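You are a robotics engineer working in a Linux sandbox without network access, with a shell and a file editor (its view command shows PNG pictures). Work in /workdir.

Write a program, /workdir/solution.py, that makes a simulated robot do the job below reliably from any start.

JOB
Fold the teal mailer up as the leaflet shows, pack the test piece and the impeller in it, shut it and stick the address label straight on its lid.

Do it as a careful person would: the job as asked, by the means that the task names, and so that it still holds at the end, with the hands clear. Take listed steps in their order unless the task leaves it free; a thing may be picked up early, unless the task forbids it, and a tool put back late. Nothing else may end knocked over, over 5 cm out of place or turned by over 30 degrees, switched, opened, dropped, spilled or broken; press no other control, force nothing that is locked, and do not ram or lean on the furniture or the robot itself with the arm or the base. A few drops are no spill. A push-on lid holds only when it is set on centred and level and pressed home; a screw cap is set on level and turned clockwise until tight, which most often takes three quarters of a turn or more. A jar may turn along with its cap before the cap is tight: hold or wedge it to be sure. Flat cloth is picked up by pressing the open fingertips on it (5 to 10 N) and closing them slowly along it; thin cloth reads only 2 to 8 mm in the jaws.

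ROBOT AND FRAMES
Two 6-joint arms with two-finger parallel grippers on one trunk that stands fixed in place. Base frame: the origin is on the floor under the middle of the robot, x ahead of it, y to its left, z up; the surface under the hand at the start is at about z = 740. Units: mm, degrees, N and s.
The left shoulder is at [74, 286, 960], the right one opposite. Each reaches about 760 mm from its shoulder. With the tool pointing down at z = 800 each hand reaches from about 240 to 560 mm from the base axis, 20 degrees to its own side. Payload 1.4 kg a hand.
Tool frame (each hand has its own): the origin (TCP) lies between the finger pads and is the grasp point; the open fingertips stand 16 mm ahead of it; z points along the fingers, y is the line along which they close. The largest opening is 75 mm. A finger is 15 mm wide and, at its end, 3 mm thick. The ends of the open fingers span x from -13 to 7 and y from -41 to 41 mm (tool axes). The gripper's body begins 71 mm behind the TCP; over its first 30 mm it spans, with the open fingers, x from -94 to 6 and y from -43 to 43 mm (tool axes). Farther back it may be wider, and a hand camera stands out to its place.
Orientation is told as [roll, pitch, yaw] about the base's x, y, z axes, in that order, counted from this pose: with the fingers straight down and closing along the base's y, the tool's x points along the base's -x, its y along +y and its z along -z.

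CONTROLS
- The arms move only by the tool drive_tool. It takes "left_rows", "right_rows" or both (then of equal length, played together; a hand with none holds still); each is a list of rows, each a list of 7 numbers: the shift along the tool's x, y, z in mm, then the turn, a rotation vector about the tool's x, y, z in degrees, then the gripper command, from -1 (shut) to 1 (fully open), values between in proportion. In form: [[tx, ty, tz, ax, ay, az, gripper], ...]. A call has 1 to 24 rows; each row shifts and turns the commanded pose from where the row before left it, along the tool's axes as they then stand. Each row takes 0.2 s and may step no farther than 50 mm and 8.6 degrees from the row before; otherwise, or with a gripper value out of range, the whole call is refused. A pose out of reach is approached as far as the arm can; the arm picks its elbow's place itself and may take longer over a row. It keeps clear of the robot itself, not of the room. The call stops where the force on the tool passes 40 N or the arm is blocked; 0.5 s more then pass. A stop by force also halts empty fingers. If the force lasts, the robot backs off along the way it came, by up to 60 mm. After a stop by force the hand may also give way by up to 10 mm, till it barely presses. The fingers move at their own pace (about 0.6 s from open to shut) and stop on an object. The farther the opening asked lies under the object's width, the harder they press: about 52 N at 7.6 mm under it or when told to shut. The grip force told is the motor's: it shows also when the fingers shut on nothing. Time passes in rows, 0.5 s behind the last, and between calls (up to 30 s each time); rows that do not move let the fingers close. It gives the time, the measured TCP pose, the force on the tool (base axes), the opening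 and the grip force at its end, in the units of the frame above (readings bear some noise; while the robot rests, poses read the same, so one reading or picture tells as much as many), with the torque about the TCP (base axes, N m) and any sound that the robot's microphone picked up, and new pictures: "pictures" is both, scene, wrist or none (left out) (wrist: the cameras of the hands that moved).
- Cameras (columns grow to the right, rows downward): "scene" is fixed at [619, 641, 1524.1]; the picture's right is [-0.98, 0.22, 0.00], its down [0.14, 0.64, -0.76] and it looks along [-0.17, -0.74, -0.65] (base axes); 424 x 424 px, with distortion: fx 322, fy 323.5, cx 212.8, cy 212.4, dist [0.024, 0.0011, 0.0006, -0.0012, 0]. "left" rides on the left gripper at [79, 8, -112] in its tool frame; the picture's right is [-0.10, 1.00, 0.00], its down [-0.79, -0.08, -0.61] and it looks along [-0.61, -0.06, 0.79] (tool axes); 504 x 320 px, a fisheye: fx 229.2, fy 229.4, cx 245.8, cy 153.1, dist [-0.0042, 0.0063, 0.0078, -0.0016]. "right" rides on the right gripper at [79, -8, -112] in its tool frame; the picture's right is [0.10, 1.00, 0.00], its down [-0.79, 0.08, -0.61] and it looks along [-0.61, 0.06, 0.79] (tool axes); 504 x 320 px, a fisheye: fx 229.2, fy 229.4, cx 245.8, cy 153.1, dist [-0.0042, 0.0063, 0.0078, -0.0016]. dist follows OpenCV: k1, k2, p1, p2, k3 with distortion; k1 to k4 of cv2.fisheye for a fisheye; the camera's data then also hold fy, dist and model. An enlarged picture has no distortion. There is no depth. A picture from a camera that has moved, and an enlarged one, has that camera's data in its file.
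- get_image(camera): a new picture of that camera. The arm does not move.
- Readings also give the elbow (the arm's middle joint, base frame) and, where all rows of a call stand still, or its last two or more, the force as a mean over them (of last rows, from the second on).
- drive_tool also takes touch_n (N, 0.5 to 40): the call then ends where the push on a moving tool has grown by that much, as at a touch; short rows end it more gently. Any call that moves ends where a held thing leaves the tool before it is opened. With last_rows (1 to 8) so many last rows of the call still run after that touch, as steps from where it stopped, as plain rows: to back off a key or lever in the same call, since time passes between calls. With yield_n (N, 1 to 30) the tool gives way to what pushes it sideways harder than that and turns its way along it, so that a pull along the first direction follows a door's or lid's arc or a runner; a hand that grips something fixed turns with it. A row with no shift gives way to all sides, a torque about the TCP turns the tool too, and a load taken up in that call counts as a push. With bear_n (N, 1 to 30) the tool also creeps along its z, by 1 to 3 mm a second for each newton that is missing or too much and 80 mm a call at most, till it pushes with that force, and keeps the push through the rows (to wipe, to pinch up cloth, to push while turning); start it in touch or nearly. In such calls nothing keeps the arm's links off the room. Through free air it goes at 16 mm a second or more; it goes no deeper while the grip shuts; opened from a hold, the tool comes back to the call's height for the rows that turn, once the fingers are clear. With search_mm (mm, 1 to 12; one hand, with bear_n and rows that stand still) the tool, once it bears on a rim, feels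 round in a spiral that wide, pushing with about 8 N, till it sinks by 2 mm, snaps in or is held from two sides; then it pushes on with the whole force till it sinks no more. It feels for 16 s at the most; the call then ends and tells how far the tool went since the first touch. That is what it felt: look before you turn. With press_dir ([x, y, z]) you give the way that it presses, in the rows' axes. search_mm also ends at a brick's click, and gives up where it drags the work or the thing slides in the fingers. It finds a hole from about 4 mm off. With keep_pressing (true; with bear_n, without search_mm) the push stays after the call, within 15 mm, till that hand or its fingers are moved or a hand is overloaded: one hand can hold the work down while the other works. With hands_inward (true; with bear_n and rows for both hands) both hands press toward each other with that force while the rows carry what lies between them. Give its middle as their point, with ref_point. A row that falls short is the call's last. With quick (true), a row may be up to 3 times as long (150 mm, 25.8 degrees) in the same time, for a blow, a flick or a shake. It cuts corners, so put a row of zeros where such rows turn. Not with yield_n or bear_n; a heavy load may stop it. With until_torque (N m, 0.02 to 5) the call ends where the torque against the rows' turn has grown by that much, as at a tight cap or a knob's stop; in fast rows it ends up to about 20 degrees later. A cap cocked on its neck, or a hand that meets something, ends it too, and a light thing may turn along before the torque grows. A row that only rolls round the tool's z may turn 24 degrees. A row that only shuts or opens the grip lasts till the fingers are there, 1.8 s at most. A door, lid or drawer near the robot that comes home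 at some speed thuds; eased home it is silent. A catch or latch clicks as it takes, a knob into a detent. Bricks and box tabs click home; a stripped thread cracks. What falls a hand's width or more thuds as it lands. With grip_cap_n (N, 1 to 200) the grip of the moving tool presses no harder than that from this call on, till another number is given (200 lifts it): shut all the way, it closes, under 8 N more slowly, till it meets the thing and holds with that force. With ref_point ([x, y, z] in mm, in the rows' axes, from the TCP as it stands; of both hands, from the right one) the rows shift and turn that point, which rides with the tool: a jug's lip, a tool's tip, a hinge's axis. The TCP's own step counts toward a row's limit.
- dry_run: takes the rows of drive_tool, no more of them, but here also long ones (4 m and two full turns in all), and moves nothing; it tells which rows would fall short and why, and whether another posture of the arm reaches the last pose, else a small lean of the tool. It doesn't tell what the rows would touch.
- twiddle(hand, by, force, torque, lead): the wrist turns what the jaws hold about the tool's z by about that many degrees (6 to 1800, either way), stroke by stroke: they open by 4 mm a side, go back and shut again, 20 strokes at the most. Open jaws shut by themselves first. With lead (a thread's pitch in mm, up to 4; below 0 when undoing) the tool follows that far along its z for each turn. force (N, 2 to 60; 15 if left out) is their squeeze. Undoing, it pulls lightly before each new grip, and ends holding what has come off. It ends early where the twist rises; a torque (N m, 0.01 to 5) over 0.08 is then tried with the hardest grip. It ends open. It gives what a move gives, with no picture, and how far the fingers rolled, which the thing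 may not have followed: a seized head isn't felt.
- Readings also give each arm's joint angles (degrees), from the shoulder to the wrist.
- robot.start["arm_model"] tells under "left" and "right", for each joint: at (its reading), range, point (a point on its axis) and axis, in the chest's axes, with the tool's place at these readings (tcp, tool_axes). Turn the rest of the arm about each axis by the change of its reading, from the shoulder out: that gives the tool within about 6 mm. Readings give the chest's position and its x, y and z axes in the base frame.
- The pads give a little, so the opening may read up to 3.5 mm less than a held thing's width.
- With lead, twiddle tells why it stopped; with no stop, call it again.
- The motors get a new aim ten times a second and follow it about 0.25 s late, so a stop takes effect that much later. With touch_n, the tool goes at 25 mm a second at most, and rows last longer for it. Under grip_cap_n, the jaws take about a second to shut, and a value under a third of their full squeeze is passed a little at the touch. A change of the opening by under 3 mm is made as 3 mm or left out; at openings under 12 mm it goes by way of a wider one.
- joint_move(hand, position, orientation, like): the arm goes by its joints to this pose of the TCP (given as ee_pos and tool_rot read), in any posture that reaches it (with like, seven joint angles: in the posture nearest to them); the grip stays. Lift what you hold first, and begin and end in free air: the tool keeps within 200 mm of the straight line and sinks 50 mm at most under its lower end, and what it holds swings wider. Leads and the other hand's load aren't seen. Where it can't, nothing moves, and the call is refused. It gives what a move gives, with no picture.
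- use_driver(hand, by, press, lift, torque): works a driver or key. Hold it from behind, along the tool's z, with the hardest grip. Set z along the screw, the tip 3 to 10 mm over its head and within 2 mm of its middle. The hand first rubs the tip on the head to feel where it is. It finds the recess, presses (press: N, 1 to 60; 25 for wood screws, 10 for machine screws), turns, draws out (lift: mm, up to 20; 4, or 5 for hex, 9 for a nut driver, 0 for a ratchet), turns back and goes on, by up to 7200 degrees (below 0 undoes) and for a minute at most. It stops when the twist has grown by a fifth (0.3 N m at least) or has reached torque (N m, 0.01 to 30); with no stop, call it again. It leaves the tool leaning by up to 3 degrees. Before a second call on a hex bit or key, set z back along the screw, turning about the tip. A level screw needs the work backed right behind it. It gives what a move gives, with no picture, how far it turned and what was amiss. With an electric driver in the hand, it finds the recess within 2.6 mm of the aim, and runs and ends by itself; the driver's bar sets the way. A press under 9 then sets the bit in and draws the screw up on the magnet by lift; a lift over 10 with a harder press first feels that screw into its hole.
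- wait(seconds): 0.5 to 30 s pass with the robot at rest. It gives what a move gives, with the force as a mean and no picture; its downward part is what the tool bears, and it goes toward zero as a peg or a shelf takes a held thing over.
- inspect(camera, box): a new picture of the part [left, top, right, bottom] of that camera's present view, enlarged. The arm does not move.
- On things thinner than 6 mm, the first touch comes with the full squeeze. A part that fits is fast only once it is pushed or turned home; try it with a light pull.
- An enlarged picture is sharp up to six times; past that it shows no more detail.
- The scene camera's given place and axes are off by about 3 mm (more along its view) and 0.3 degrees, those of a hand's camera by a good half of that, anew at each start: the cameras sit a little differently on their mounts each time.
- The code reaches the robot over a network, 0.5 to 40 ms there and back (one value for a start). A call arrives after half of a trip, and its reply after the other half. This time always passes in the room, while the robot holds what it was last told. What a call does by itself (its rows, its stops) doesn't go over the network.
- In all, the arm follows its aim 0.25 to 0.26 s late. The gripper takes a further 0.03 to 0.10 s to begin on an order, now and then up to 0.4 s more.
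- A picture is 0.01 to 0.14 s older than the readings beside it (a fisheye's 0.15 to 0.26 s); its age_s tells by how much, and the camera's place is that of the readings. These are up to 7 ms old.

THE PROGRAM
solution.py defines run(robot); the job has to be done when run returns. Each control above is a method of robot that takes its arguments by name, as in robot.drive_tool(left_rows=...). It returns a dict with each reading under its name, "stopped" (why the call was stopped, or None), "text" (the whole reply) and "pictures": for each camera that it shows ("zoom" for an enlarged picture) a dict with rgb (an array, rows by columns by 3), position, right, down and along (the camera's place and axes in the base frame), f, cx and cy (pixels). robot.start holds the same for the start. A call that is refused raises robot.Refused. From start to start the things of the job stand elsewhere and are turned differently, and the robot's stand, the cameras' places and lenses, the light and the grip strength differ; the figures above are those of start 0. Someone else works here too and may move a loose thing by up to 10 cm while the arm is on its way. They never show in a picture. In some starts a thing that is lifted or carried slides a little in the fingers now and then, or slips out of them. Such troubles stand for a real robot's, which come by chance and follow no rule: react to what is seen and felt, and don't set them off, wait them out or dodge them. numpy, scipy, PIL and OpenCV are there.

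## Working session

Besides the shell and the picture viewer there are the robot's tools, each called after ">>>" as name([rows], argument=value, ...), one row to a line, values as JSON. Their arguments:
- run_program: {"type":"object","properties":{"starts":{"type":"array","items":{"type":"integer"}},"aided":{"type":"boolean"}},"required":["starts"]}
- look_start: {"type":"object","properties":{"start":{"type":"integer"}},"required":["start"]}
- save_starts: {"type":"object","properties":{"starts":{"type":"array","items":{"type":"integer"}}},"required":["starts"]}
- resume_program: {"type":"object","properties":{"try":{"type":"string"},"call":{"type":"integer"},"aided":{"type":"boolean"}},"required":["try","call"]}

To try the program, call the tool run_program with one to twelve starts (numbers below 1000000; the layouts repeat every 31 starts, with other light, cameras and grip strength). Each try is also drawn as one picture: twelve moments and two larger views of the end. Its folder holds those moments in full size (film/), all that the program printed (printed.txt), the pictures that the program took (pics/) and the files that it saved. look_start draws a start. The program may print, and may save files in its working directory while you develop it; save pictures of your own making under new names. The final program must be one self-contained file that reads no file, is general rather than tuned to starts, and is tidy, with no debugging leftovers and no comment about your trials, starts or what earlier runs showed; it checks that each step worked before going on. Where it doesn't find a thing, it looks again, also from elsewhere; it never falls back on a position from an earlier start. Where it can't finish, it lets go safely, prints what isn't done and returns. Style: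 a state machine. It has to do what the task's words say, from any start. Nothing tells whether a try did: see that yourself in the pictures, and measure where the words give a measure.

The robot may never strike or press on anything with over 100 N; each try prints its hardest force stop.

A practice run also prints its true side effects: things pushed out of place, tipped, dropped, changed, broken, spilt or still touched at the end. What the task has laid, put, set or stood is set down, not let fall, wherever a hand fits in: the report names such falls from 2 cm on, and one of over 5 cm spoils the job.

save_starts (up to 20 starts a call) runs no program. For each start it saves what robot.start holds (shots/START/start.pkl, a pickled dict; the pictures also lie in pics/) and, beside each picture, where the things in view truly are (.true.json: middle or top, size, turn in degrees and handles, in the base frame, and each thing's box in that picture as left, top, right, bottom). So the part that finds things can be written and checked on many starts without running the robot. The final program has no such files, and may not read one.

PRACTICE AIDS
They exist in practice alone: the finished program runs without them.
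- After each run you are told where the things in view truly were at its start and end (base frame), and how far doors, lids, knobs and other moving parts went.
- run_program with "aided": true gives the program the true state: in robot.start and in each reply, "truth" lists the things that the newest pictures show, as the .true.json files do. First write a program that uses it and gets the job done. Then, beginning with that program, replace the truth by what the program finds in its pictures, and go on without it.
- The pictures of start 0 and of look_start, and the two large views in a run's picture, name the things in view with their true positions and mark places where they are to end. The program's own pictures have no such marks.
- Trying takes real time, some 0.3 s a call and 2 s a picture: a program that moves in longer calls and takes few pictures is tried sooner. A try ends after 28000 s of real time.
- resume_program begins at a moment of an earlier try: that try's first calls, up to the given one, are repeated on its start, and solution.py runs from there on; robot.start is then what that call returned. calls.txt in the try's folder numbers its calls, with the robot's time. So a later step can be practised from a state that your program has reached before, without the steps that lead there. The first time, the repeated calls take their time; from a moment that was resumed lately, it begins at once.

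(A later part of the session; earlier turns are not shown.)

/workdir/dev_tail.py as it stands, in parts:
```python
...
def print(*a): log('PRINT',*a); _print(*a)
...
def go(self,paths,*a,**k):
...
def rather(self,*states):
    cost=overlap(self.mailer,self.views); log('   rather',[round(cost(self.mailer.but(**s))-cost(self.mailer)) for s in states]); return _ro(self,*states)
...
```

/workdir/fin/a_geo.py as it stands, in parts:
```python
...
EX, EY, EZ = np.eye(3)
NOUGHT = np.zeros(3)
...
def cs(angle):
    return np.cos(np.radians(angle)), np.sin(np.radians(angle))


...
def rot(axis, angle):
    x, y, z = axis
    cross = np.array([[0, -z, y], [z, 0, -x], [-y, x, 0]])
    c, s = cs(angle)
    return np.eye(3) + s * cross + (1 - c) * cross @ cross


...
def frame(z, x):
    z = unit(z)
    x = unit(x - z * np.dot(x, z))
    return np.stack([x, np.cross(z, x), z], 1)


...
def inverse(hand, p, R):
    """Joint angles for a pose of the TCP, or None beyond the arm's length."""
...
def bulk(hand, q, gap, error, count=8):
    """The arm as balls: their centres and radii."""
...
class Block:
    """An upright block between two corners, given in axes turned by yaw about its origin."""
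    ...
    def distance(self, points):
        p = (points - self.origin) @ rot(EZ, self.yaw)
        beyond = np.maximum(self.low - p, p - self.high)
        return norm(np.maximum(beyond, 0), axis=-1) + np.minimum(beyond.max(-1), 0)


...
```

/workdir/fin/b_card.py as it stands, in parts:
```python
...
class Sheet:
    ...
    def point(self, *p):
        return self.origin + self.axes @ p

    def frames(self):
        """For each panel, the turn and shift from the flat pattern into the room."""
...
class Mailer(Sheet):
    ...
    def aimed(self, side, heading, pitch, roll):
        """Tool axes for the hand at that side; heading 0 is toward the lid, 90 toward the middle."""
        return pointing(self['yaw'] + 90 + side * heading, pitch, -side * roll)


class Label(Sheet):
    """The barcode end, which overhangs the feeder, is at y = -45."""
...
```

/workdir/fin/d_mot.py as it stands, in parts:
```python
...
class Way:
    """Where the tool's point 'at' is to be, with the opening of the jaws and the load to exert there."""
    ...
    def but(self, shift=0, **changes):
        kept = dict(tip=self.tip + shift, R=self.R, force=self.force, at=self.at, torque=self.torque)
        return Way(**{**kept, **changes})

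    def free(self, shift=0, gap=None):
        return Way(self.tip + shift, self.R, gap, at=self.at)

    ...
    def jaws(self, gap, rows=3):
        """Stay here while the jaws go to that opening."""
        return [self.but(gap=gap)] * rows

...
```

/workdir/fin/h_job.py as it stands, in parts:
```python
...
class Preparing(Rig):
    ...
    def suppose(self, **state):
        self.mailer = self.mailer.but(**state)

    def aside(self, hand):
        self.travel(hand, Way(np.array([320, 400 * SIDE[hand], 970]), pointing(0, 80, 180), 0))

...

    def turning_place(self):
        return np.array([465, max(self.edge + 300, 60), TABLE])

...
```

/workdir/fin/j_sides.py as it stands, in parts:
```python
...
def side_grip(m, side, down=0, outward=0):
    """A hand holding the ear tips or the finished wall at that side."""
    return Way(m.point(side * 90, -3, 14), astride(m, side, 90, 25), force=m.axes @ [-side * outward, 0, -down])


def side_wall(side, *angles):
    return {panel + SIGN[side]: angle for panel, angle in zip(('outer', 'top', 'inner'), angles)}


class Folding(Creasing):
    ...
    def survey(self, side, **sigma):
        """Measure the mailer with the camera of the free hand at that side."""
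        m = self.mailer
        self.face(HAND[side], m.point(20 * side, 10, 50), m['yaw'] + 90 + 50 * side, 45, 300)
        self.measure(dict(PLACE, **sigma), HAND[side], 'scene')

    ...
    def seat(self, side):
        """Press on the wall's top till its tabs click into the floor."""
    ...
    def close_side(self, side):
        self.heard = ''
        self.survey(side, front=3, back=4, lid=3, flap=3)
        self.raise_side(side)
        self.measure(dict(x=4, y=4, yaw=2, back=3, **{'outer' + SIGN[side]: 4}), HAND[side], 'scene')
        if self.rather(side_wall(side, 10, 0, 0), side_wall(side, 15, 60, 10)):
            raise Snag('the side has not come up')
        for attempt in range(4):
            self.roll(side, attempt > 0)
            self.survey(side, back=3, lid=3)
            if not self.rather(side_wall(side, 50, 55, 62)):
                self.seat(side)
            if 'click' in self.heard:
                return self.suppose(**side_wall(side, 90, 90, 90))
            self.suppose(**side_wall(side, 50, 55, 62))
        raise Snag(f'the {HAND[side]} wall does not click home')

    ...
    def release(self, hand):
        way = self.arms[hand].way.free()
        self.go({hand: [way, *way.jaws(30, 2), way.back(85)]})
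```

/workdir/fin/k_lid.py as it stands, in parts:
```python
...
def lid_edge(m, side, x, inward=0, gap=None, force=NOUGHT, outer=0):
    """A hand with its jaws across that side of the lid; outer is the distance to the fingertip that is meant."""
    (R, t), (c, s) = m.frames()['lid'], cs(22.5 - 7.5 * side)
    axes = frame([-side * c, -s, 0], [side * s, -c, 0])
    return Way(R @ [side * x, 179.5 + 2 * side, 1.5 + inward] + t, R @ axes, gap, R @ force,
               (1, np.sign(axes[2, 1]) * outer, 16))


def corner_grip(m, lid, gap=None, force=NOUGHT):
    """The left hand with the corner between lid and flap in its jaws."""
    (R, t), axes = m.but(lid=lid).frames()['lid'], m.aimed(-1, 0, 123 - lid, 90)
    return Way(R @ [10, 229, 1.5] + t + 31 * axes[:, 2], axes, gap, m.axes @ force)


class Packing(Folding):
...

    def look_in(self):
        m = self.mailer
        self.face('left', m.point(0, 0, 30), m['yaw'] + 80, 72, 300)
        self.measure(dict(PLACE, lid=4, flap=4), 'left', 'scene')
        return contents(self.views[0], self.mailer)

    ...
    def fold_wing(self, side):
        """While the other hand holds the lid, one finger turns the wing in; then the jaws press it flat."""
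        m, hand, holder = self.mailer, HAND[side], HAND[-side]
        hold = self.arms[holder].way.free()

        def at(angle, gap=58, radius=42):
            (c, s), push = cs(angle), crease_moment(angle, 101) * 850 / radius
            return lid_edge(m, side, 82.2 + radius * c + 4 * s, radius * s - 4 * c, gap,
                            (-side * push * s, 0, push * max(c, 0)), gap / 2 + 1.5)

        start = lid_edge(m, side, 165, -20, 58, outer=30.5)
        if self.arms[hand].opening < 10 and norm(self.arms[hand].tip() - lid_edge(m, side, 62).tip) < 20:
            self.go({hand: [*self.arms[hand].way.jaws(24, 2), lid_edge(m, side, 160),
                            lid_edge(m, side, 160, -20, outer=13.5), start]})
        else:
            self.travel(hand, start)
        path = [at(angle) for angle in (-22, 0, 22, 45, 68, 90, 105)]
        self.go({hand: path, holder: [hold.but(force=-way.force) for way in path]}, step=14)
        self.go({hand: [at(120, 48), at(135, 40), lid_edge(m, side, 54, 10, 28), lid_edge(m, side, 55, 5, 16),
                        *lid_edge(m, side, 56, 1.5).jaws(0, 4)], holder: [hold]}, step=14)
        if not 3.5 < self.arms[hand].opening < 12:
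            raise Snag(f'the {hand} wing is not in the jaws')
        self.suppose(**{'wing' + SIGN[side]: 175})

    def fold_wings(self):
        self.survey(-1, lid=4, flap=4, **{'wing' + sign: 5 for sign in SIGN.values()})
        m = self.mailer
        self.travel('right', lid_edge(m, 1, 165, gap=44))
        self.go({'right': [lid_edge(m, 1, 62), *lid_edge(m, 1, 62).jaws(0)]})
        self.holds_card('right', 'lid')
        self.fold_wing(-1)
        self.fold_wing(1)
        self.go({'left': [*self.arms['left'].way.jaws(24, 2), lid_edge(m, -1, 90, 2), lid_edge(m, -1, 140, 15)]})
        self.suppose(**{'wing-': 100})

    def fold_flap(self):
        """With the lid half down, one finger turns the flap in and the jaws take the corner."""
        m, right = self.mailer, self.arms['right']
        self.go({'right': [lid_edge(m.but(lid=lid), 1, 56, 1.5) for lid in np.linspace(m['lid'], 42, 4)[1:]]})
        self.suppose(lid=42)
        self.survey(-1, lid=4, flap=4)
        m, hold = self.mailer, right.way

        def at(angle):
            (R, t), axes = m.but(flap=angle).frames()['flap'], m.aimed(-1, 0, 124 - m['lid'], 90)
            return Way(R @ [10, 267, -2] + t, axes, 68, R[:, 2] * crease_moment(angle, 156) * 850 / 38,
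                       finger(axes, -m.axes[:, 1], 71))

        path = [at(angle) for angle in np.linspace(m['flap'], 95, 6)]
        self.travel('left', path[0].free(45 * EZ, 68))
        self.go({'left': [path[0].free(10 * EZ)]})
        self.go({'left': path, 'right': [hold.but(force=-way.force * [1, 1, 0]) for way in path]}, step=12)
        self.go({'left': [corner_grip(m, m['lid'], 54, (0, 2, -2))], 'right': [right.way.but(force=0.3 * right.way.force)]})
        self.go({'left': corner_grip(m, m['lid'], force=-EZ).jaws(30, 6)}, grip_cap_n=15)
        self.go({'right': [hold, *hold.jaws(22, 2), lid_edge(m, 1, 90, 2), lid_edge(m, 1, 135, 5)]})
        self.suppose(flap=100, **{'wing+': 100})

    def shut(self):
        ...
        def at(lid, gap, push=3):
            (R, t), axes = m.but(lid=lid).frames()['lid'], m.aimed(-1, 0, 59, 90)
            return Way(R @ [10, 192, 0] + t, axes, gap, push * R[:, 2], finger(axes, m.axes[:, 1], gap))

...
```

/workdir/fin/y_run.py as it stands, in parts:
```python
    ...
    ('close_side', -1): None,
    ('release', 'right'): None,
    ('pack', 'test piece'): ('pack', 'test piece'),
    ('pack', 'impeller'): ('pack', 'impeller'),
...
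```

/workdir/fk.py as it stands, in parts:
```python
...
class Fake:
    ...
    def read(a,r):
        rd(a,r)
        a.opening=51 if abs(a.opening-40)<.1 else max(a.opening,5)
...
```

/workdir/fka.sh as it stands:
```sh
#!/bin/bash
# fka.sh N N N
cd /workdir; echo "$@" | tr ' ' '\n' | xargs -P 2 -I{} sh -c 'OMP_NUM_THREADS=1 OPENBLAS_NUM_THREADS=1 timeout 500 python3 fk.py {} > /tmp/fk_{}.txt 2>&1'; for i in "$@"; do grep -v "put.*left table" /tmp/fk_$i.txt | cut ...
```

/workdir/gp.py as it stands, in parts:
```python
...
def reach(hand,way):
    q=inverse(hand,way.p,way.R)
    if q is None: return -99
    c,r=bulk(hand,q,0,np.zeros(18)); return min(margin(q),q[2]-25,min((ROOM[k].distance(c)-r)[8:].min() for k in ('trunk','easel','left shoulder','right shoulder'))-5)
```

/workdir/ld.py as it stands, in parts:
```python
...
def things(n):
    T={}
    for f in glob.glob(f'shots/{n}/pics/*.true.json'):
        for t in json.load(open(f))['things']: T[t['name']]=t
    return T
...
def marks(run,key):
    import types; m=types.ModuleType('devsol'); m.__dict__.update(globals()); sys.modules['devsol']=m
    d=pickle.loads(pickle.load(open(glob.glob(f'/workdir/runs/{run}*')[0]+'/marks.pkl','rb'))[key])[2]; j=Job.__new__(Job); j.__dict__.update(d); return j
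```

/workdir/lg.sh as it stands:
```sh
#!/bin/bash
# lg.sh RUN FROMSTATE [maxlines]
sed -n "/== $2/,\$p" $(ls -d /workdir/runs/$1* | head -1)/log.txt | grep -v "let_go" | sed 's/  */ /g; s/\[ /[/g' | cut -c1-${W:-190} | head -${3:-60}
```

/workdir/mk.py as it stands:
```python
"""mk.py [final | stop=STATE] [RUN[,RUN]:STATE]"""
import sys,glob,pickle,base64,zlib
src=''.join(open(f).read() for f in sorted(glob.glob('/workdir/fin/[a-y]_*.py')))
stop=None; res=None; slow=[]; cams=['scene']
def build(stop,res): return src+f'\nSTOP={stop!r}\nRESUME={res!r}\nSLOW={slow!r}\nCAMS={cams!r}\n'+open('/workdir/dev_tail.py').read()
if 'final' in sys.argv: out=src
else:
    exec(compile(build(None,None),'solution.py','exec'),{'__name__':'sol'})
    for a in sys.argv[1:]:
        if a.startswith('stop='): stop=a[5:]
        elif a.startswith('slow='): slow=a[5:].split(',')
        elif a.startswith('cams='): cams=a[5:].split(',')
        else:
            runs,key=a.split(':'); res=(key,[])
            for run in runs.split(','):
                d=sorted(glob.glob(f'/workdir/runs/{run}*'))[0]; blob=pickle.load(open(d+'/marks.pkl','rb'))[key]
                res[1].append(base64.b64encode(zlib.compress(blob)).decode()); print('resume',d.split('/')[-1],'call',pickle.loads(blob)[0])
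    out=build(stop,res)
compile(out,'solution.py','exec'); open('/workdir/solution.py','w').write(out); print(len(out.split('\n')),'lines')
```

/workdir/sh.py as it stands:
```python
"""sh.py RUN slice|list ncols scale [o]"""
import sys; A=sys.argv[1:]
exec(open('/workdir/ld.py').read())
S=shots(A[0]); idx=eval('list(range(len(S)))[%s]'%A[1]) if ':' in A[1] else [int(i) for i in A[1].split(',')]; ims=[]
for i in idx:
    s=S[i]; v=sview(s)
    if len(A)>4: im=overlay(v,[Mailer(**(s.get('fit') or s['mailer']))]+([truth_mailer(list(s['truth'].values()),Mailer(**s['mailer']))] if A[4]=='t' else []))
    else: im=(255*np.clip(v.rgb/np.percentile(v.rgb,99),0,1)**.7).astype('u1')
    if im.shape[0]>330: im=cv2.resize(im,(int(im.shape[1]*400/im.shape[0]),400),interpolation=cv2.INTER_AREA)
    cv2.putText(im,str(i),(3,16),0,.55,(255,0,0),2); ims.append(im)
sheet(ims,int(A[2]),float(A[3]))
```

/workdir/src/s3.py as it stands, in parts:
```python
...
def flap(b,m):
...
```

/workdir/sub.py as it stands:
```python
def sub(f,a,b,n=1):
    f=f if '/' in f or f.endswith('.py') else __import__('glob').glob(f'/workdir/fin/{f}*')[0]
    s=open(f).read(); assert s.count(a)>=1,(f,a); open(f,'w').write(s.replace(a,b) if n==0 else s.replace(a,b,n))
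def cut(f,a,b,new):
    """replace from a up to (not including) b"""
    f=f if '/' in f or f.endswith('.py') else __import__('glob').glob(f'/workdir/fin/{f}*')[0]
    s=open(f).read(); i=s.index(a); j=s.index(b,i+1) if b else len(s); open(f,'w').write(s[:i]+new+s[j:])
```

```bash
cd /workdir; cat > /tmp/lp.py <<'E'
exec(open('/workdir/gp.py').read())
def keyways(m):
    h=m.but(lid=42); a=m.aimed(-1,0,59,90)
    return [('right',lid_edge(m,1,165,-20,outer=30.5)),('right',lid_edge(m,1,54,10)),('right',lid_edge(h,1,56)),('right',lid_edge(h,1,135,5)),
     ('left',lid_edge(m,-1,160,-20,outer=30.5)),('left',lid_edge(m,-1,54,10)),('left',corner_grip(m,42).free(70*EZ)),('left',corner_grip(m,64)),('left',Way(m.point(10,10,66),a))]
def feeder(n):
    t=things(n)['address label']; return Block((-61,-22,-75),(61,96,1),np.array(t['centre']),t['yaw'])
for n in (6,11,29,27):
    t=things(n)['address label']; L=Label(x=t['centre'][0],y=t['centre'][1],yaw=t['yaw']); print(n,[L.point(x,y,0)[:2].round() for x in(-60,60) for y in(-21,95)])
F=feeder(6)
for x in (390,420,450):
  for y in (55,90,120,150,180):
    row=[]
    for yaw in (-100,-90,-80,-70):
        m=Mailer(x=x,y=y,yaw=yaw,back=90); K=keyways(m); r=[reach(h,w) for h,w in K]; 
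        f=min((F.distance(c)-rr).min() for h,w in K[:4] for q in [inverse(h,w.p,w.R)] if q is not None for c,rr in [bulk(h,q,58,np.zeros(18))])
        row.append(f'{min(r):4.0f}({np.argmin(r)}) f{f:3.0f}')
    print(x,y,' | '.join(row))
E
python3 /tmp/lp.py
```

```text
6 [array([ 402., -131.]), array([ 514., -163.]), array([ 369., -246.]), array([ 481., -278.])]
11 [array([ 454., -194.]), array([ 549., -260.]), array([ 385., -292.]), array([ 480., -359.])]
29 [array([ 316., -205.]), array([ 424., -248.]), array([ 271., -316.]), array([ 379., -359.])]
27 [array([ 511., -226.]), array([ 627., -230.]), array([ 507., -346.]), array([ 623., -350.])]
390 55   -9(4) f-16 |  -13(7) f-16 |  -26(7) f-12 |  -99(0) f  4
390 90  -21(4) f-16 |   -8(7) f-15 |  -21(7) f-15 |  -99(0) f -1
390 120  -99(4) f-16 |   -3(7) f-15 |  -17(7) f-10 |  -99(0) f 21
390 150  -99(4) f-16 |   -8(4) f-16 |  -11(7) f 19 |  -99(0) f 49
390 180  -99(4) f-16 |  -17(4) f  8 |   -5(7) f 48 |  -99(0) f 63
420 55  -99(4) f-16 |   -9(7) f-15 |  -99(0) f -1 |  -99(0) f 12
420 90  -99(4) f-16 |   -4(7) f-15 |  -99(0) f -6 |  -99(0) f 16
420 120  -99(4) f-16 |   -8(4) f-15 |  -13(7) f -2 |  -99(0) f 31
420 150  -99(4) f-16 |  -20(4) f -0 |   -8(7) f 27 |  -99(0) f 57
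420 180  -99(4) f-14 |  -99(4) f 20 |   -2(7) f 56 |  -99(0) f 65
450 55  -99(4) f-16 |   -6(7) f -8 |  -99(0) f 11 |  -99(0) f 13
450 90  -99(4) f-15 |  -13(4) f-12 |  -99(0) f  8 |  -99(0) f 31
450 120  -99(4) f-15 |  -99(4) f-15 |  -99(0) f 11 |  -99(0) f 51
450 150  -99(4) f-11 |  -99(4) f  8 |  -99(0) f 36 |  -99(0) f 64
450 180  -99(4) f -6 |  -99(4) f 37 |  -99(0) f 62 |  -99(0) f 68
```

```bash
cd /workdir; cat > /tmp/lp.py <<'E'
exec(open('/workdir/gp.py').read())
def edge(m, side, x, pitch, inward=0, outer=0):
    (R, t), (c, s) = m.frames()['lid'], cs(pitch)
    axes = frame([-side * c, -s, 0], [side * s, -c, 0])
    return Way(R @ [side * x, 179.5 + 2 * side, 1.5 + inward] + t, R @ axes, None,NOUGHT,(1, np.sign(axes[2, 1]) * outer, 16))
def corner(m,lid,lean,roll=90,x=10,up=0):
    (R, t), axes = m.but(lid=lid).frames()['lid'], m.aimed(-1, 0, 123 - lid, roll)
    return Way(R @ [x, 229, 1.5] + t + 31 * axes[:, 2]+up*EZ, axes@rot(EY,lean))
def ball(h,w,g): q=inverse(h,w.p,w.R); return bulk(h,q,g,np.zeros(18))
def apart(a,b,ga=68):
    (c,r),(d,s)=ball('left',a,ga),ball('right',b,4); return np.min(cdist(c,d)-r[:,None]-s)
t=things(6)['address label']; F=Block((-61,-22,-75),(61,96,1),np.array(t['centre']),t['yaw'])
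for x,y in ((400,55),(420,55),(440,55),(400,110),(420,110),(440,110)):
    m=Mailer(x=x,y=y,yaw=-90,back=90); h=m.but(lid=42)
    print(x,y,'left wing',[round(min(reach('left',edge(m,-1,160,p,-20,30.5)),reach('left',edge(m,-1,54,p)))) for p in (30,40,50)],
      'right',[(round(reach('right',w)),round((F.distance(c)-r).min())) for w in (edge(m,1,165,35,-20,30.5),edge(m,1,56,15),edge(h,1,56,15),edge(h,1,56,30),edge(h,1,135,30)) for c,r in [ball('right',w,40)]])
    for roll,xx,leans in ((90,10,(-30,-15,0,15,30)),(-90,-30,(-15,0,15))):
        print('    corner',roll,[(l,round(min(reach('left',corner(m,a,l,roll,xx)) for a in (42,64))),round(apart(corner(m,42,l,roll,xx),edge(h,1,56,15))),round(apart(corner(m,42,l,roll,xx),edge(h,1,56,30)))) for l in leans])
E
python3 /tmp/lp.py
```

```text
400 55 left wing [15, 21, 23] right [(34, 50), (22, -16), (23, -12), (34, 20), (27, 20)]
    corner 90 [(-30, -39, -21, -15), (-15, -24, -12, -3), (0, -11, 21, 4), (15, -2, 40, 32), (30, 4, 41, 40)]
    corner -90 [(-15, 41, 51, 21), (0, 37, 23, 0), (15, 23, -4, -2)]
420 55 left wing [12, 17, 19] right [(34, 62), (21, -13), (27, -12), (38, 20), (32, 20)]
    corner 90 [(-30, -36, -21, -15), (-15, -21, -12, -3), (0, -9, 21, 4), (15, 0, 40, 32), (30, 5, 41, 40)]
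    corner -90 [(-15, 45, 51, 21), (0, 36, 23, 0), (15, 21, -4, -2)]
440 55 left wing [7, 12, 14] right [(32, 66), (21, -7), (31, -9), (43, 20), (37, 20)]
    corner 90 [(-30, -33, -21, -15), (-15, -18, -12, -3), (0, -7, 21, 4), (15, 1, 40, 32), (30, 6, 41, 40)]
    corner -90 [(-15, 46, 51, 21), (0, 34, 23, 0), (15, 19, -4, -2)]
400 110 left wing [1, 10, 15] right [(36, 43), (27, 34), (23, 33), (41, 29), (31, 20)]
    corner 90 [(-30, -32, -21, -15), (-15, -16, -12, -3), (0, -3, 21, 4), (15, 6, 40, 32), (30, 13, 41, 40)]
    corner -90 [(-15, 33, 51, 21), (0, 41, 23, 0), (15, 30, -4, -2)]
420 110 left wing [-4, 6, 11] right [(36, 52), (26, 40), (27, 38), (43, 33), (36, 20)]
    corner 90 [(-30, -28, -21, -15), (-15, -13, -12, -3), (0, -1, 21, 4), (15, 8, 40, 32), (30, 14, 41, 40)]
    corner -90 [(-15, 37, 51, 21), (0, 40, 23, 0), (15, 29, -4, -2)]
440 110 left wing [-14, -1, 5] right [(35, 65), (26, 45), (30, 44), (46, 37), (40, 20)]
    corner 90 [(-30, -25, -21, -15), (-15, -10, -12, -3), (0, 1, 21, 4), (15, 9, 40, 32), (30, 15, 41, 40)]
    corner -90 [(-15, 40, 51, 21), (0, 38, 23, 0), (15, 27, -4, -2)]
```

```bash
cd /workdir; python3 - <<'E'
exec(open('sub.py').read())
sub('k_',"(R, t), (c, s) = m.frames()['lid'], cs(22.5 - 7.5 * side)","(R, t), (c, s) = m.frames()['lid'], cs(np.interp(x, (65, 115), (24 - 9 * side, 33)))")
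sub('k_',"""def corner_grip(m, lid, gap=None, force=NOUGHT):
    \"\"\"The left hand with the corner between lid and flap in its jaws.\"\"\"
    (R, t), axes = m.but(lid=lid).frames()['lid'], m.aimed(-1, 0, 123 - lid, 90)
    return Way(R @ [10, 229, 1.5] + t + 31 * axes[:, 2], axes, gap, m.axes @ force)
""",'''def over_corner(m, lid, lean=15):
    """Tool axes for the left hand astride the corner between lid and flap."""
    return m.aimed(-1, 0, 123 - lid, -90) @ rot(EY, -lean)


def corner_grip(m, lid, gap=None, force=NOUGHT):
    R, t = m.but(lid=lid).frames()['lid']
    return Way(R @ [0, 229, 1.5] + t + 31 * over_corner(m, lid, 0)[:, 2], over_corner(m, lid), gap, m.axes @ force)
''')
sub('k_',"m.aimed(-1, 0, 124 - m['lid'], 90)\n            return Way(R @ [10, 267, -2]","over_corner(m, m['lid'])\n            return Way(R @ [0, 267, -2]")
sub('k_',"m.aimed(-1, 0, 59, 90)\n            return Way(R @ [10, 192, 0]","over_corner(m, 64)\n            return Way(R @ [0, 192, 0]")
sub('k_',"165, -20, 58","157, -20, 58"); sub('k_',"side, 160","side, 155",0); sub('k_',"lid_edge(m, 1, 165, gap=44)","lid_edge(m, 1, 160, gap=44)")
sub('k_',"self.go({'right': [lid_edge(m, 1, 62), *","self.go({'right': [lid_edge(m, 1, 115), lid_edge(m, 1, 62), *")
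sub('h_',"    def turning_place(self):","""    def packing_place(self):
        return Mailer(x=403, y=np.clip(self.edge + 232, 55, 102), yaw=-90)

    def turning_place(self):""")
sub('k_',"    def look_in(self):",'''    def bring_near(self):
        """The right hand moves the folded mailer to where it is packed."""
        goal = self.packing_place()
        self.aside('left')
        self.go({'right': [side_grip(self.mailer, 1, 1), side_grip(goal, 1, 1)]}, step=15)
        self.suppose(x=goal['x'], y=goal['y'], yaw=goal['yaw'])
        self.release('right')

    def look_in(self):''')
sub('y_',"    ('release', 'right'): None,\n","    ('bring_near',): None,\n")
E
python3 mk.py; L=16 ./fka.sh 0 6 11 29
python3 - <<'E'
import pickle
p='/workdir/runs/076_start0/marks.pkl'; d=pickle.load(open(p,'rb')); d['bring_near']=d['releaseright']; pickle.dump(d,open(p,'wb'))
E
```

```text
1901 lines
--- 0 robot 481 cpu 40 calls 181
--- 6 robot 491 cpu 44 calls 186
[52 135s]   ! bend_back 1355 right feeder 5
[94 252s]   ! fold_ear 1464 right feeder 3
[133 351s]   ! seat 1563 arms 6
[136 356s]   ! seat 1569 arms 6
[137 357s]   ! aside 1026 arms 8
[163 436s]   ! fold_wings 1704 right feeder 6
[168 451s]   ! fold_wing 1688 right feeder 1
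[169 453s]   ! fold_wing 1693 right feeder 3
[180 480s]   ! fold_flap 1730 right feeder 4
--- 11 robot 475 cpu 42 calls 181
[89 239s]   ! fold_ear 1464 right feeder 2
[163 436s]   ! fold_wing 1688 right feeder 4
[164 438s]   ! fold_wing 1693 right feeder 4
[175 464s]   ! fold_flap 1730 right feeder 6
--- 29 robot 470 cpu 40 calls 178
```

```bash
cd /workdir; python3 - <<'E'
exec(open('sub.py').read())
sub('h_',"Mailer(x=403, y=np.clip(self.edge + 232, 55, 102), yaw=-90)","Mailer(x=400, y=np.clip(self.edge + 265, 55, 122), yaw=-90)")
sub('k_',"(65, 115), (24 - 9 * side, 33)","(60, 95), (24 - 9 * side, 33)")
sub('k_',"[lid_edge(m, 1, 115), lid_edge(m, 1, 62), *lid_edge(m, 1, 62)","[lid_edge(m, 1, 95), lid_edge(m, 1, 60), *lid_edge(m, 1, 60)")
sub('k_',"lid_edge(m, side, 62).tip","lid_edge(m, side, 60).tip")
sub('k_',"jaws(24, 2), lid_edge(m, side, 155),","jaws(24, 2), lid_edge(m, side, 95), lid_edge(m, side, 155),")
sub('k_',"lid_edge(m, 1, 90, 2)","lid_edge(m, 1, 95, 2)")
sub('j_',"""            self.survey(side, back=3, lid=3)
            if not self.rather(side_wall(side, 50, 55, 62)):
                self.seat(side)
""","""            if 'click' not in self.heard:
                self.survey(side, back=3, lid=3)
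                if not self.rather(side_wall(side, 50, 55, 62)):
                    self.seat(side)
""")
E
python3 mk.py; L=16 ./fka.sh 6 11;  python3 mk.py 076:bring_near slow=fold_flap,shut cams=scene
```

```text
1902 lines
--- 6 robot 469 cpu 43 calls 175
[52 135s]   ! bend_back 1355 right feeder 5
[94 252s]   ! fold_ear 1464 right feeder 3
--- 11 robot 458 cpu 39 calls 171
[89 239s]   ! fold_ear 1464 right feeder 2
resume 076_start0 call 313
1902 lines
```

>>> resume_program(try="076_start0", call=313, aided=true)

```text
start 0: the program ran to its end; ended at 802 s after 130 calls; force stops 0; side effects: none; picture: runs/077_start0/film.png
truly, at the start (base frame, mm): teal mailer middle [487.0, -158.0, 741.0], turned 99.0 degrees; test piece middle [434.0, 111.0, 749.0], turned 162.0 degrees; teal mailer inside top [483.0, -158.0, 743.0], turned 99.0 degrees; impeller middle [428.0, 209.0, 749.0], turned -119.0 degrees; address label middle [477.0, -477.0, 815.0], turned -125.0 degrees; teal mailer lid middle [315.0, -185.0, 741.0], turned to -0.0 degrees (shut 90.0, open 0.0); teal mailer back wall middle [400.0, -172.0, 741.0], turned to -0.0 degrees (shut 90.0, open 0.0); teal mailer left lid wing middle [331.0, -289.0, 741.0], turned to 0.0 degrees (shut 90.0, open 0.0); teal mailer tuck flap middle [233.0, -198.0, 741.0], turned to -0.0 degrees (shut 90.0, open 0.0); teal mailer left back ear middle [420.0, -285.0, 741.0], turned to 0.0 degrees (shut 90.0, open 0.0); teal mailer right lid wing middle [298.0, -81.0, 741.0], turned to 0.0 degrees (shut 90.0, open 0.0); teal mailer right back ear middle [384.0, -58.0, 741.0], turned to 0.0 degrees (shut 90.0, open 0.0); teal mailer left outer wall middle [507.0, -281.0, 741.0], turned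 to -0.0 degrees (shut 90.0, open 0.0); teal mailer right inner wall middle [457.0, 34.0, 741.0], turned to 0.0 degrees (shut 90.0, open 0.0); teal mailer right wall top middle [462.0, 0.0, 741.0], turned to 0.0 degrees (shut 90.0, open 0.0); teal mailer right outer wall middle [468.0, -34.0, 741.0], turned to -0.0 degrees (shut 90.0, open 0.0)
truly, at the end (base frame, mm): teal mailer middle [425.0, 64.0, 741.0], turned -91.0 degrees; test piece middle [413.0, 32.0, 752.0], turned -92.0 degrees; teal mailer inside top [429.0, 64.0, 743.0], turned -91.0 degrees; impeller middle [410.0, 97.0, 752.0], turned -121.0 degrees; address label middle [477.0, -477.0, 815.0], turned -125.0 degrees; teal mailer right wall top middle [423.0, -26.0, 805.0], turned to 83.5 degrees (shut 90.0, open 0.0); teal mailer right lid wing middle [420.0, -12.0, 818.0], turned to 103.2 degrees (shut 90.0, open 0.0); teal mailer right outer wall middle [423.0, -29.0, 773.0], turned to 89.6 degrees (shut 90.0, open 0.0); teal mailer right inner wall middle [423.0, -22.0, 774.0], turned to 95.8 degrees (shut 90.0, open 0.0); teal mailer tuck flap middle [365.0, 66.0, 877.0], turned to 14.8 degrees (shut 90.0, open 0.0); teal mailer left lid wing middle [425.0, 141.0, 818.0], turned to 102.7 degrees (shut 90.0, open 0.0); teal mailer lid middle [436.0, 64.0, 836.0], turned to 54.0 degrees (shut 90.0, open 0.0); teal mailer left wall top middle [428.0, 154.0, 805.0], turned to 84.0 degrees (shut 90.0, open 0.0); teal mailer front wall middle [369.0, 66.0, 773.0], turned to 90.7 degrees (shut 90.0, open 0.0); teal mailer left outer wall middle [428.0, 158.0, 773.0], turned to 89.6 degrees (shut 90.0, open 0.0); teal mailer back wall middle [481.0, 63.0, 773.0], turned to 91.1 degrees (shut 90.0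, open 0.0)
truly, parts that move: teal mailer lid turns from 90 (shut) to 0 (open) degrees: -0 at the start, -1.5 to 88 on the way, 54 at the end; teal mailer back wall turns from 90 (shut) to 0 (open) degrees: -0 at the start, -0 to 91.2 on the way, 91.1 at the end; teal mailer left lid wing turns from 90 (shut) to 0 (open) degrees: 0 at the start, -0.6 to 172 on the way, 102.7 at the end; teal mailer tuck flap turns from 90 (shut) to 0 (open) degrees: -0 at the start, -1.2 to 34.2 on the way, 14.8 at the end; teal mailer left back ear turns from 90 (shut) to 0 (open) degrees: 0 at the start, 0 to 92.2 on the way, 89.5 at the end; teal mailer right lid wing turns from 90 (shut) to 0 (open) degrees: 0 at the start, -1.4 to 172 on the way, 103.2 at the end; teal mailer right back ear turns from 90 (shut) to 0 (open) degrees: 0 at the start, 0 to 97.6 on the way, 89.5 at the end; teal mailer left outer wall turns from 90 (shut) to 0 (open) degrees: -0 at the start, -0 to 90.4 on the way, 89.6 at the end
```

```bash
cd /workdir; ./lg.sh 077 bring_near 100
```

```text
[313 629s] == bring_near
[315 634s] bring_near:1647 r tip [90.8 -28.1 17.5] err [-2.1 4.3 3.5] push [0.1 -0.5 -1.8] gap 8.6
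[316 637s] release:1600 r tip [88.9 -40.4 90.4] err [-1.1 -1.5 -0.7] push [0.2 0.3 -0.2] gap 29.6
[316 637s] end cpu 0 box 405,61,-90 tilt 0 err -5.0,-6.0,0.0 f=91/90 b=89/90 fE+=90/90 bE+=90/90 outer+=90/90 top+=90/84 inner+=90/96 fE-=90 bE-=90 outer-=90 top-=90/84 inner-=90
[316 637s] == packtestpiece
[321 646s] fit [0, 1] seen 0.86 box 405,61,-90 tilt 0 err 1.3,-3.6,-0.1 f=91/90 b=89 fE+=90/90 bE+=90/90 outer+=90/90 top+=90/84 inner+=90/96 fE-=90 bE-=90 outer-=90 top-=90/84 inner-=90
[326 659s] pick:1146 l tip [-318.9 138.8 47.6] err [3.8 -4.6 -7.4] push [-0.4 -0.4 1.9] gap 51.0
[329 669s] put:1156 l tip [27.3 -10.1 6.1] err [-0.7 -4.1 -1.9] push [-0.2 0.3 -1. ] gap 51.0
[330 671s] put:1160 l tip [29. -38.2 99.7] err [1. 1.8 -0.3] push [0.1 -0.1 0.1] gap 60.0
[334 678s] fit [3, 4] seen 0.77 box 405,61,-90 tilt 0 err 3.7,-2.2,-1.0 f=91/90 b=89/90 fE+=90 bE+=90 outer+=90 top+=90 inner+=90 fE-=90/90 bE-=90/90 outer-=90/90 top-=90/84 inner-=90/95
[334 678s] end cpu 5 box 405,61,-90 tilt 0 err 3.7,-2.2,-1.0 f=91/90 b=89/90 fE+=90 bE+=90 outer+=90 top+=90 inner+=90 fE-=90/90 bE-=90/90 outer-=90/90 top-=90/84 inner-=90/95
[334 678s] == packimpeller
[339 682s] fit [5, 6] seen 0.79 box 405,61,-90 tilt 0 err 3.4,-2.3,-0.9 f=91/90 b=89/90 fE+=90 bE+=90 outer+=90 top+=90 inner+=90 fE-=90/90 bE-=90/90 outer-=90/90 top-=90/84 inner-=90/95
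[343 693s] pick:1146 l tip [-380.2 6.9 46.6] err [1.4 -8.8 -8.4] push [0.5 -0.4 3.6] gap 51.0
[345 700s] put:1156 l tip [-32.1 -13.1 5.9] err [-1.1 -7.1 -2.1] push [0. 1.2 -2.6] gap 51.0
[346 702s] put:1160 l tip [-31.5 -38.7 100. ] err [-0.5 1.3 0. ] push [0.1 -0.4 0.8] gap 60.0
[350 708s] fit [8, 9] seen 0.79 box 405,63,-91 tilt 0 err 2.7,-1.8,-0.6 f=91/90 b=89/90 fE+=90 bE+=90 outer+=90 top+=90 inner+=90 fE-=90/90 bE-=90/90 outer-=90/90 top-=90/84 inner-=90/95
[350 708s] end cpu 4 box 405,63,-91 tilt 0 err 2.7,-1.8,-0.6 f=91/90 b=89/90 fE+=90 bE+=90 outer+=90 top+=90 inner+=90 fE-=90/90 bE-=90/90 outer-=90/90 top-=90/84 inner-=90/95
[350 708s] == fold_wings
[354 713s] fit [10, 11] seen 0.88 box 405,63,-91 tilt 0 err 0.6,-3.2,0.3 f=91/90 b=89/90 fE+=90 bE+=90 outer+=90 top+=90/84 inner+=90 wing+=3 fE-=90/90 bE-=90/90 outer-=90/90 top-=90/84 inne
[356 722s] fold_wings:1705 r tip [58.9 58.1 127.6] err [-1.1 -0.3 1.2] push [0.6 -0.3 -0.6] gap 2.2
[359 732s] fold_wing:1694 l tip [-67.8 12.6 124.2] err [7.3 -4.1 0.8] push [1.7 0.6 0.6] gap 58.4
[359 732s] fold_wing:1694 r tip [58.4 56.6 127.6] err [-1.6 -1.8 1.1] push [-2.6 -0.5 -1.2] gap 2.2
[360 734s] fold_wing:1695 l tip [-49.2 52.1 123.9] err [6.8 -4.7 1.4] push [-1.5 0.6 0.3] gap 7.7
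[360 734s] fold_wing:1695 r tip [57.1 55.6 127.6] err [-2.9 -2.8 1.1] push [1.3 -0.3 -0.9] gap 2.2
[361 738s] fold_wing:1689 r tip [158.3 75.1 123.7] err [1.3 -3.3 -2.4] push [0.4 -0.5 0.2] gap 58.1
[362 742s] fold_wing:1694 r tip [67.1 10.9 132. ] err [-8.1 -5.9 4.6] push [-0.1 0. 0.3] gap 58.1
[362 742s] fold_wing:1694 l tip [-50.4 53.4 123.7] err [5.6 -3.5 1.2] push [2.7 0.6 -0.4] gap 8.2
[363 744s] fold_wing:1695 r tip [50.2 52.2 129.6] err [-5.8 -4.7 3.1] push [2.1 0.1 -0.1] gap 5.6
[363 744s] fold_wing:1695 l tip [-53.1 54.1 123.8] err [2.9 -2.7 1.2] push [0.2 0.8 -1.6] gap 7.9
[364 747s] fold_wings:1709 l tip [-142.1 44.7 122.1] err [-2.1 1.4 -0.7] push [1.2 0.2 -1.9] gap 23.9
[364 747s] end cpu 2 box 402,70,-93 tilt 0 err 3.6,-10.2,2.3 f=91 b=89 fE+=90 bE+=90/90 outer+=90/90 top+=90/84 inner+=90/96 wing+=175/172 fE-=90 bE-=90/90 outer-=90/90 top-=90/84 inner-=90 
[364 747s] == fold_flap
[365 748s] fold_flap:1715.0 r tip [51.9 38.2 127.5] err [-4.1 -3.4 2.9] push [0.5 0.8 -0.7] gap 5.6
[366 748s] shot 12 box 404,69,-93 tilt 0 err 1.6,-9.2,2.3 f=91 b=89 lid=-1/10 fE+=90 bE+=90/90 outer+=90/90 top+=90/84 inner+=90/96 wing+=175/172 fE-=90 bE-=90/90 outer-=90/90 top-=90/84 inn
[367 749s] fold_flap:1715.1 r tip [52.7 23.3 122. ] err [-3.3 -4. 3.1] push [0.5 0.8 -0.2] gap 5.8
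[368 749s] shot 13 box 404,69,-94 tilt 0 err 1.6,-9.2,3.3 f=91 b=89 lid=-1/24 fE+=90/90 bE+=90/90 outer+=90/90 top+=90/84 inner+=90/96 wing+=175/172 fE-=90 bE-=90/90 outer-=90 top-=90/84 inn
[369 750s] fold_flap:1715.2 r tip [51.7 10.3 112.6] err [-4.3 -4.5 2.6] push [2. -0.1 0.3] gap 5.6
[370 750s] shot 14 box 405,68,-94 tilt 0 err 0.6,-8.2,3.3 f=91 b=89 lid=-1/39 fE+=90/90 bE+=90/90 outer+=90/90 top+=90/84 inner+=90/96 wing+=175/172 fE-=90 bE-=90/90 outer-=90 top-=90/84 inn
[374 758s] fit [15, 16] seen 0.84 box 405,68,-94 tilt 0 err 0.9,-2.7,-0.3 f=91/90 b=89/91 lid=40/39 fE+=90/90 bE+=90/90 outer+=90/90 top+=90/84 inner+=90/96 wing+=175/172 fE-=90 bE-=90 outer
[376 765s] fold_flap:1727.0 l tip [1.9 -34.4 192.5] err [1.9 0.1 2.3] push [0.1 0.4 -2. ] gap 67.8
[377 765s] shot 17 box 405,68,-94 tilt 0 err 0.9,-2.7,-0.3 f=91/90 b=89/91 lid=40/39 fE+=90/90 bE+=90/90 outer+=90/90 top+=90/84 inner+=90/96 wing+=175/172 fE-=90 bE-=90 outer-=90 top-=90 in
[378 766s] fold_flap:1728.0 l tip [2.8 -35.1 180.3] err [2.8 -0.6 0.1] push [-0.5 0.1 0. ] gap 67.8
[378 766s] fold_flap:1728.0 r tip [56.7 13.3 112.1] err [-3.7 -5.1 2.1] push [1.6 0.2 0.1] gap 5.6
[379 766s] shot 18 box 405,68,-94 tilt 0 err 0.9,-2.7,-0.3 f=91/90 b=89/91 lid=40/39 fE+=90/90 bE+=90/90 outer+=90/90 top+=90/84 inner+=90/96 wing+=175/172 fE-=90 bE-=90 outer-=90 top-=90 in
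[380 767s] fold_flap:1728.1 l tip [2.7 -39.4 175.1] err [2.7 4.3 3.7] push [-0.3 -1.2 -2.2] gap 67.7
[380 767s] fold_flap:1728.1 r tip [57.3 13.4 111.3] err [-3.1 -5. 1.4] push [1.9 0.7 0.2] gap 5.6
[381 767s] shot 19 box 405,68,-94 tilt 0 err 0.9,-2.7,-0.3 f=91/90 b=89/91 lid=40/40 flap=-1/5 fE+=90/90 bE+=90/90 outer+=90/90 top+=90/84 inner+=90/96 wing+=175/172 fE-=90 bE-=90 outer-=90 
[382 768s] fold_flap:1728.2 l tip [2.9 -41.5 169.2] err [2.9 8. 9. ] push [0.2 -0.7 -5.5] gap 67.7
[382 768s] fold_flap:1728.2 r tip [56.9 12.8 110.4] err [-3.5 -5.7 0.4] push [2.4 0.1 -0.2] gap 5.6
[383 768s] shot 20 box 405,68,-94 tilt 0 err 0.9,-2.7,-0.3 f=91/90 b=89/91 lid=40/41 flap=-1/9 fE+=90/90 bE+=90/90 outer+=90/90 top+=90/84 inner+=90/96 wing+=175/172 fE-=90 bE-=90 outer-=90 
[384 769s] fold_flap:1728.3 l tip [4.7 -32. 159.5] err [4.7 19.3 11.9] push [0.2 -0.9 -6.8] gap 67.6
[384 769s] fold_flap:1728.3 r tip [56.4 11.4 109.2] err [-4. -7. -0.7] push [3.5 -1.3 0.2] gap 5.8
[385 769s] shot 21 box 406,68,-94 tilt 0 err -0.1,-2.7,-0.3 f=91/90 b=89/91 lid=40/43 flap=-1/7 fE+=90/90 bE+=90/90 outer+=90/90 top+=90/84 inner+=90/96 wing+=175/172 fE-=90 bE-=90 outer-=90
[386 770s] fold_flap:1728.4 l tip [6.9 -21.1 148.3] err [6.9 27.8 13.2] push [0.1 -0.1 -7.1] gap 67.6
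[386 770s] fold_flap:1728.4 r tip [55.1 8.9 108.3] err [-5.3 -9.5 -1.7] push [5.1 -3.5 0.6] gap 5.8
[387 770s] shot 22 box 406,68,-94 tilt 0 err -0.1,-2.7,-0.3 f=91/90 b=89/91 lid=40/44 fE+=90/90 bE+=90/90 outer+=90/90 top+=90/84 inner+=90/96 wing+=175/172 fE-=90 bE-=90 outer-=90 top-=90 i
[388 771s] fold_flap:1728.5 l tip [6.8 -19.1 144.8] err [6.8 23.4 20.6] push [0.2 2.9 -8.7] gap 67.9
[388 771s] fold_flap:1728.5 r tip [55.1 9.3 109. ] err [-5.3 -9.1 -0.9] push [5. -5.5 0.4] gap 5.8
[389 771s] shot 23 box 405,68,-94 tilt 0 err 0.9,-2.7,-0.3 f=91/90 b=89/91 lid=40/44 fE+=90/90 bE+=90/90 outer+=90/90 top+=90/84 inner+=90/96 wing+=175/172 fE-=90 bE-=90 outer-=90 top-=90 in
[390 772s] fold_flap:1729.0 l tip [6.8 9.7 150.3] err [6.8 18.9 32.5] push [1.2 4.1 -11.8] gap 54.0
[390 772s] fold_flap:1729.0 r tip [56.4 11. 107.4] err [-4. -7.5 -2.6] push [4.3 -2.7 -0.2] gap 5.8
[391 772s] shot 24 box 406,68,-94 tilt 0 err -0.1,-2.7,-0.3 f=91/90 b=89/90 lid=40/46 fE+=90/90 bE+=90/90 outer+=90/90 top+=90/84 inner+=90/96 wing+=175/172 fE-=90 bE-=90 outer-=90 top-=90 i
[392 774s] fold_flap:1730.0 l tip [7.1 0.6 147.2] err [7.1 9.7 29.4] push [0.9 2.8 -11. ] gap 35.4
[393 774s] shot 25 box 406,68,-94 tilt 0 err -0.1,-2.7,-0.3 f=91/90 b=89/90 lid=40/46 fE+=90/90 bE+=90/90 outer+=90/90 top+=90/84 inner+=90/96 wing+=175/172 fE-=90 bE-=90 outer-=90 top-=90 i
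[394 775s] fold_flap:1730.1 l tip [7.6 -1.6 146.5] err [7.6 7.6 28.7] push [0.8 3.2 -11.5] gap 29.5
[395 775s] shot 26 box 407,68,-94 tilt 0 err -1.1,-2.7,-0.3 f=91/90 b=89/90 lid=40/46 fE+=90/90 bE+=90/90 outer+=90/90 top+=90/84 inner+=90/96 wing+=175/172 fE-=90 bE-=90 outer-=90 top-=90 i
[396 776s] fold_flap:1730.2 l tip [7.6 -1.6 146.4] err [7.6 7.6 28.6] push [0.8 3.1 -11.4] gap 29.5
[397 776s] shot 27 box 407,68,-94 tilt 0 err -1.1,-2.7,-0.3 f=91/90 b=89/90 lid=40/46 fE+=90/90 bE+=90/90 outer+=90/90 top+=90/84 inner+=90/96 wing+=175/172 fE-=90 bE-=90 outer-=90 top-=90 i
[398 777s] fold_flap:1730.3 l tip [7.6 -1.7 146.4] err [7.6 7.4 28.6] push [0.8 3.1 -11.4] gap 29.5
[399 777s] shot 28 box 407,68,-94 tilt 0 err -1.1,-2.7,-0.3 f=91/90 b=89/90 lid=40/46 fE+=90/90 bE+=90/90 outer+=90/90 top+=90/84 inner+=90/96 wing+=175/172 fE-=90 bE-=90 outer-=90 top-=90 i
[400 778s] fold_flap:1730.4 l tip [7.6 -1.7 146.2] err [7.6 7.4 28.5] push [0.8 3.1 -11.3] gap 29.5
[401 778s] shot 29 box 407,68,-94 tilt 0 err -1.1,-2.7,-0.3 f=91/90 b=89/90 lid=40/46 fE+=90/90 bE+=90/90 outer+=90/90 top+=90/84 inner+=90/96 wing+=175/172 fE-=90 bE-=90 outer-=90 top-=90 i
[402 778s] fold_flap:1730.5 l tip [7.6 -1.7 146.2] err [7.6 7.4 28.5] push [0.8 3.1 -11.3] gap 29.5
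[403 778s] shot 30 box 407,68,-94 tilt 0 err -1.1,-2.7,-0.3 f=91/90 b=89/90 lid=40/46 fE+=90/90 bE+=90/90 outer+=90/90 top+=90/84 inner+=90/96 wing+=175/172 fE-=90 bE-=90 outer-=90 top-=90 i
[404 779s] fold_flap:1731.0 r tip [57.2 11.8 106.9] err [-3.2 -6.6 -3.1] push [4.5 -2. -0.1] gap 5.9
[405 779s] shot 31 box 407,68,-94 tilt 0 err -1.1,-2.7,-0.3 f=91/90 b=89/90 lid=40/46 fE+=90/90 bE+=90/90 outer+=90/90 top+=90/84 inner+=90/96 wing+=175/172 fE-=90 bE-=90 outer-=90 top-=90 i
[406 780s] fold_flap:1731.1 r tip [60.1 9. 97.9] err [-0.3 -9.5 -12. ] push [4.2 -1.7 1.8] gap 22.0
[407 780s] shot 32 box 417,70,-93 tilt 0 err -11.1,-4.7,-1.3 f=91/90 b=89/91 lid=40/57 fE+=90/90 bE+=90/90 outer+=90/90 top+=90/84 inner+=90/96 wing+=175/156 fE-=90 bE-=90 outer-=90 top-=90 
[408 781s] fold_flap:1731.2 r tip [60. 8.8 98. ] err [-0.4 -9.6 -11.9] push [4.1 -1.6 1.8] gap 22.0
[409 781s] shot 33 box 417,70,-93 tilt 0 err -11.1,-4.7,-1.3 f=91/90 b=89/91 lid=40/57 fE+=90/90 bE+=90/90 outer+=90/90 top+=90/84 inner+=90/96 wing+=175/156 fE-=90 bE-=90 outer-=90 top-=90 
[410 783s] fold_flap:1731.3 r tip [94.6 12.9 109.6] err [-0.4 -2.9 -1.2] push [1.6 -1.1 0.7] gap 21.8
[411 783s] shot 34 box 418,70,-92 tilt 0 err -12.1,-4.7,-2.3 f=91/90 b=89 lid=40/58 fE+=90/90 bE+=90/90 outer+=90/90 top+=90/84 inner+=90/96 wing+=175/103 fE-=90 bE-=90 outer-=90 top-=90/84 
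[412 784s] fold_flap:1731.4 r tip [134.5 12.2 108.7] err [-0.5 -1.3 -0.2] push [0.7 -0.4 0.3] gap 21.8
[413 784s] shot 35 box 418,70,-92 tilt 0 err -12.1,-4.7,-2.3 f=91/90 b=89 lid=40/58 fE+=90/90 bE+=90/90 outer+=90/90 top+=90/84 inner+=90/96 wing+=175/103 fE-=90 bE-=90 outer-=90 top-=90/84 
[413 784s] end cpu 5 box 418,70,-92 tilt 0 err -12.1,-4.7,-2.3 f=91/90 b=89 lid=40/58 flap=100/2 fE+=90/90 bE+=90/90 outer+=90/90 top+=90/84 inner+=90/96 wing+=100/103 fE-=90 bE-=90 outer-=9
[413 784s] == shut
[414 785s] shut:1742.0 l tip [4.2 -19.3 105.4] err [4.2 -2.1 -0.6] push [-0.8 0.1 -1.1] gap 29.5
[415 785s] shot 36 box 418,70,-92 tilt 0 err -12.1,-4.7,-2.3 f=91/90 b=89 lid=40/71 flap=100/2 fE+=90/90 bE+=90/90 outer+=90/90 top+=90/84 inner+=90/96 wing+=100/103 fE-=90 bE-=90 outer-=90 
[416 786s] shut:1742.1 l tip [3.3 -23.2 96.7] err [3.3 -1.6 0.1] push [-0.9 -0.8 0. ] gap 29.4
[417 786s] shot 37 box 418,70,-92 tilt 0 err -12.1,-4.7,-2.3 f=91/90 b=89 lid=40/77 flap=100/2 fE+=90/90 bE+=90/90 outer+=90/90 top+=90/84 inner+=90/96 wing+=100/103 fE-=90 bE-=90 outer-=90 
[418 787s] shut:1742.2 l tip [3.3 -25.9 87.1] err [3.3 -0.9 0.3] push [-0.8 -0.9 0.4] gap 29.4
[419 787s] shot 38 box 418,70,-92 tilt 0 err -12.1,-4.7,-2.3 f=91/90 b=89 lid=40/83 flap=100/2 fE+=90/90 bE+=90/90 outer+=90/90 top+=90/84 inner+=90/96 wing+=100/103 fE-=90 bE-=90 outer-=90 
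[420 788s] shut:1743.0 l tip [0.7 -15.2 92.5] err [0.7 -7.4 -4.5] push [-0.3 0.3 -3. ] gap 44.3
[421 788s] shot 39 box 415,69,-93 tilt 0 err -9.1,-3.7,-1.3 f=91/90 b=89 lid=40/88 flap=100/2 fE+=90/90 bE+=90 outer+=90/90 top+=90/84 inner+=90/96 wing+=100/103 fE-=90/90 bE-=90 outer-=90 t
[422 790s] shut:1743.1 l tip [1.3 -9.7 96.8] err [1.3 -1.4 0.9] push [0. -0.1 -3.6] gap 52.1
[423 790s] shot 40 box 415,69,-93 tilt 0 err -9.1,-3.7,-1.3 f=91/90 b=89 lid=40/88 flap=100/4 fE+=90/90 bE+=90 outer+=90/90 top+=90/84 inner+=90/96 wing+=100/103 fE-=90/90 bE-=90 outer-=90 t
[424 791s] shut:1743.2 l tip [1.3 -3.7 102.1] err [1.3 5.7 8.5] push [0.5 -0.6 -4. ] gap 59.8
[425 791s] shot 41 box 415,69,-93 tilt 0 err -9.1,-3.7,-1.3 f=91/90 b=89 lid=40/88 flap=100/7 fE+=90/90 bE+=90/90 outer+=90/90 top+=90/84 inner+=90/96 wing+=100/103 fE-=90 bE-=90 outer-=90 t
[426 792s] shut:1743.3 l tip [1.1 0.6 106. ] err [1.1 10.9 14.7] push [1. -0.2 -5.5] gap 65.0
```

```bash
cd /workdir; python3 sh.py 077 18,20,22,3,8,15 3 0.9
```

```text
(no output)
```

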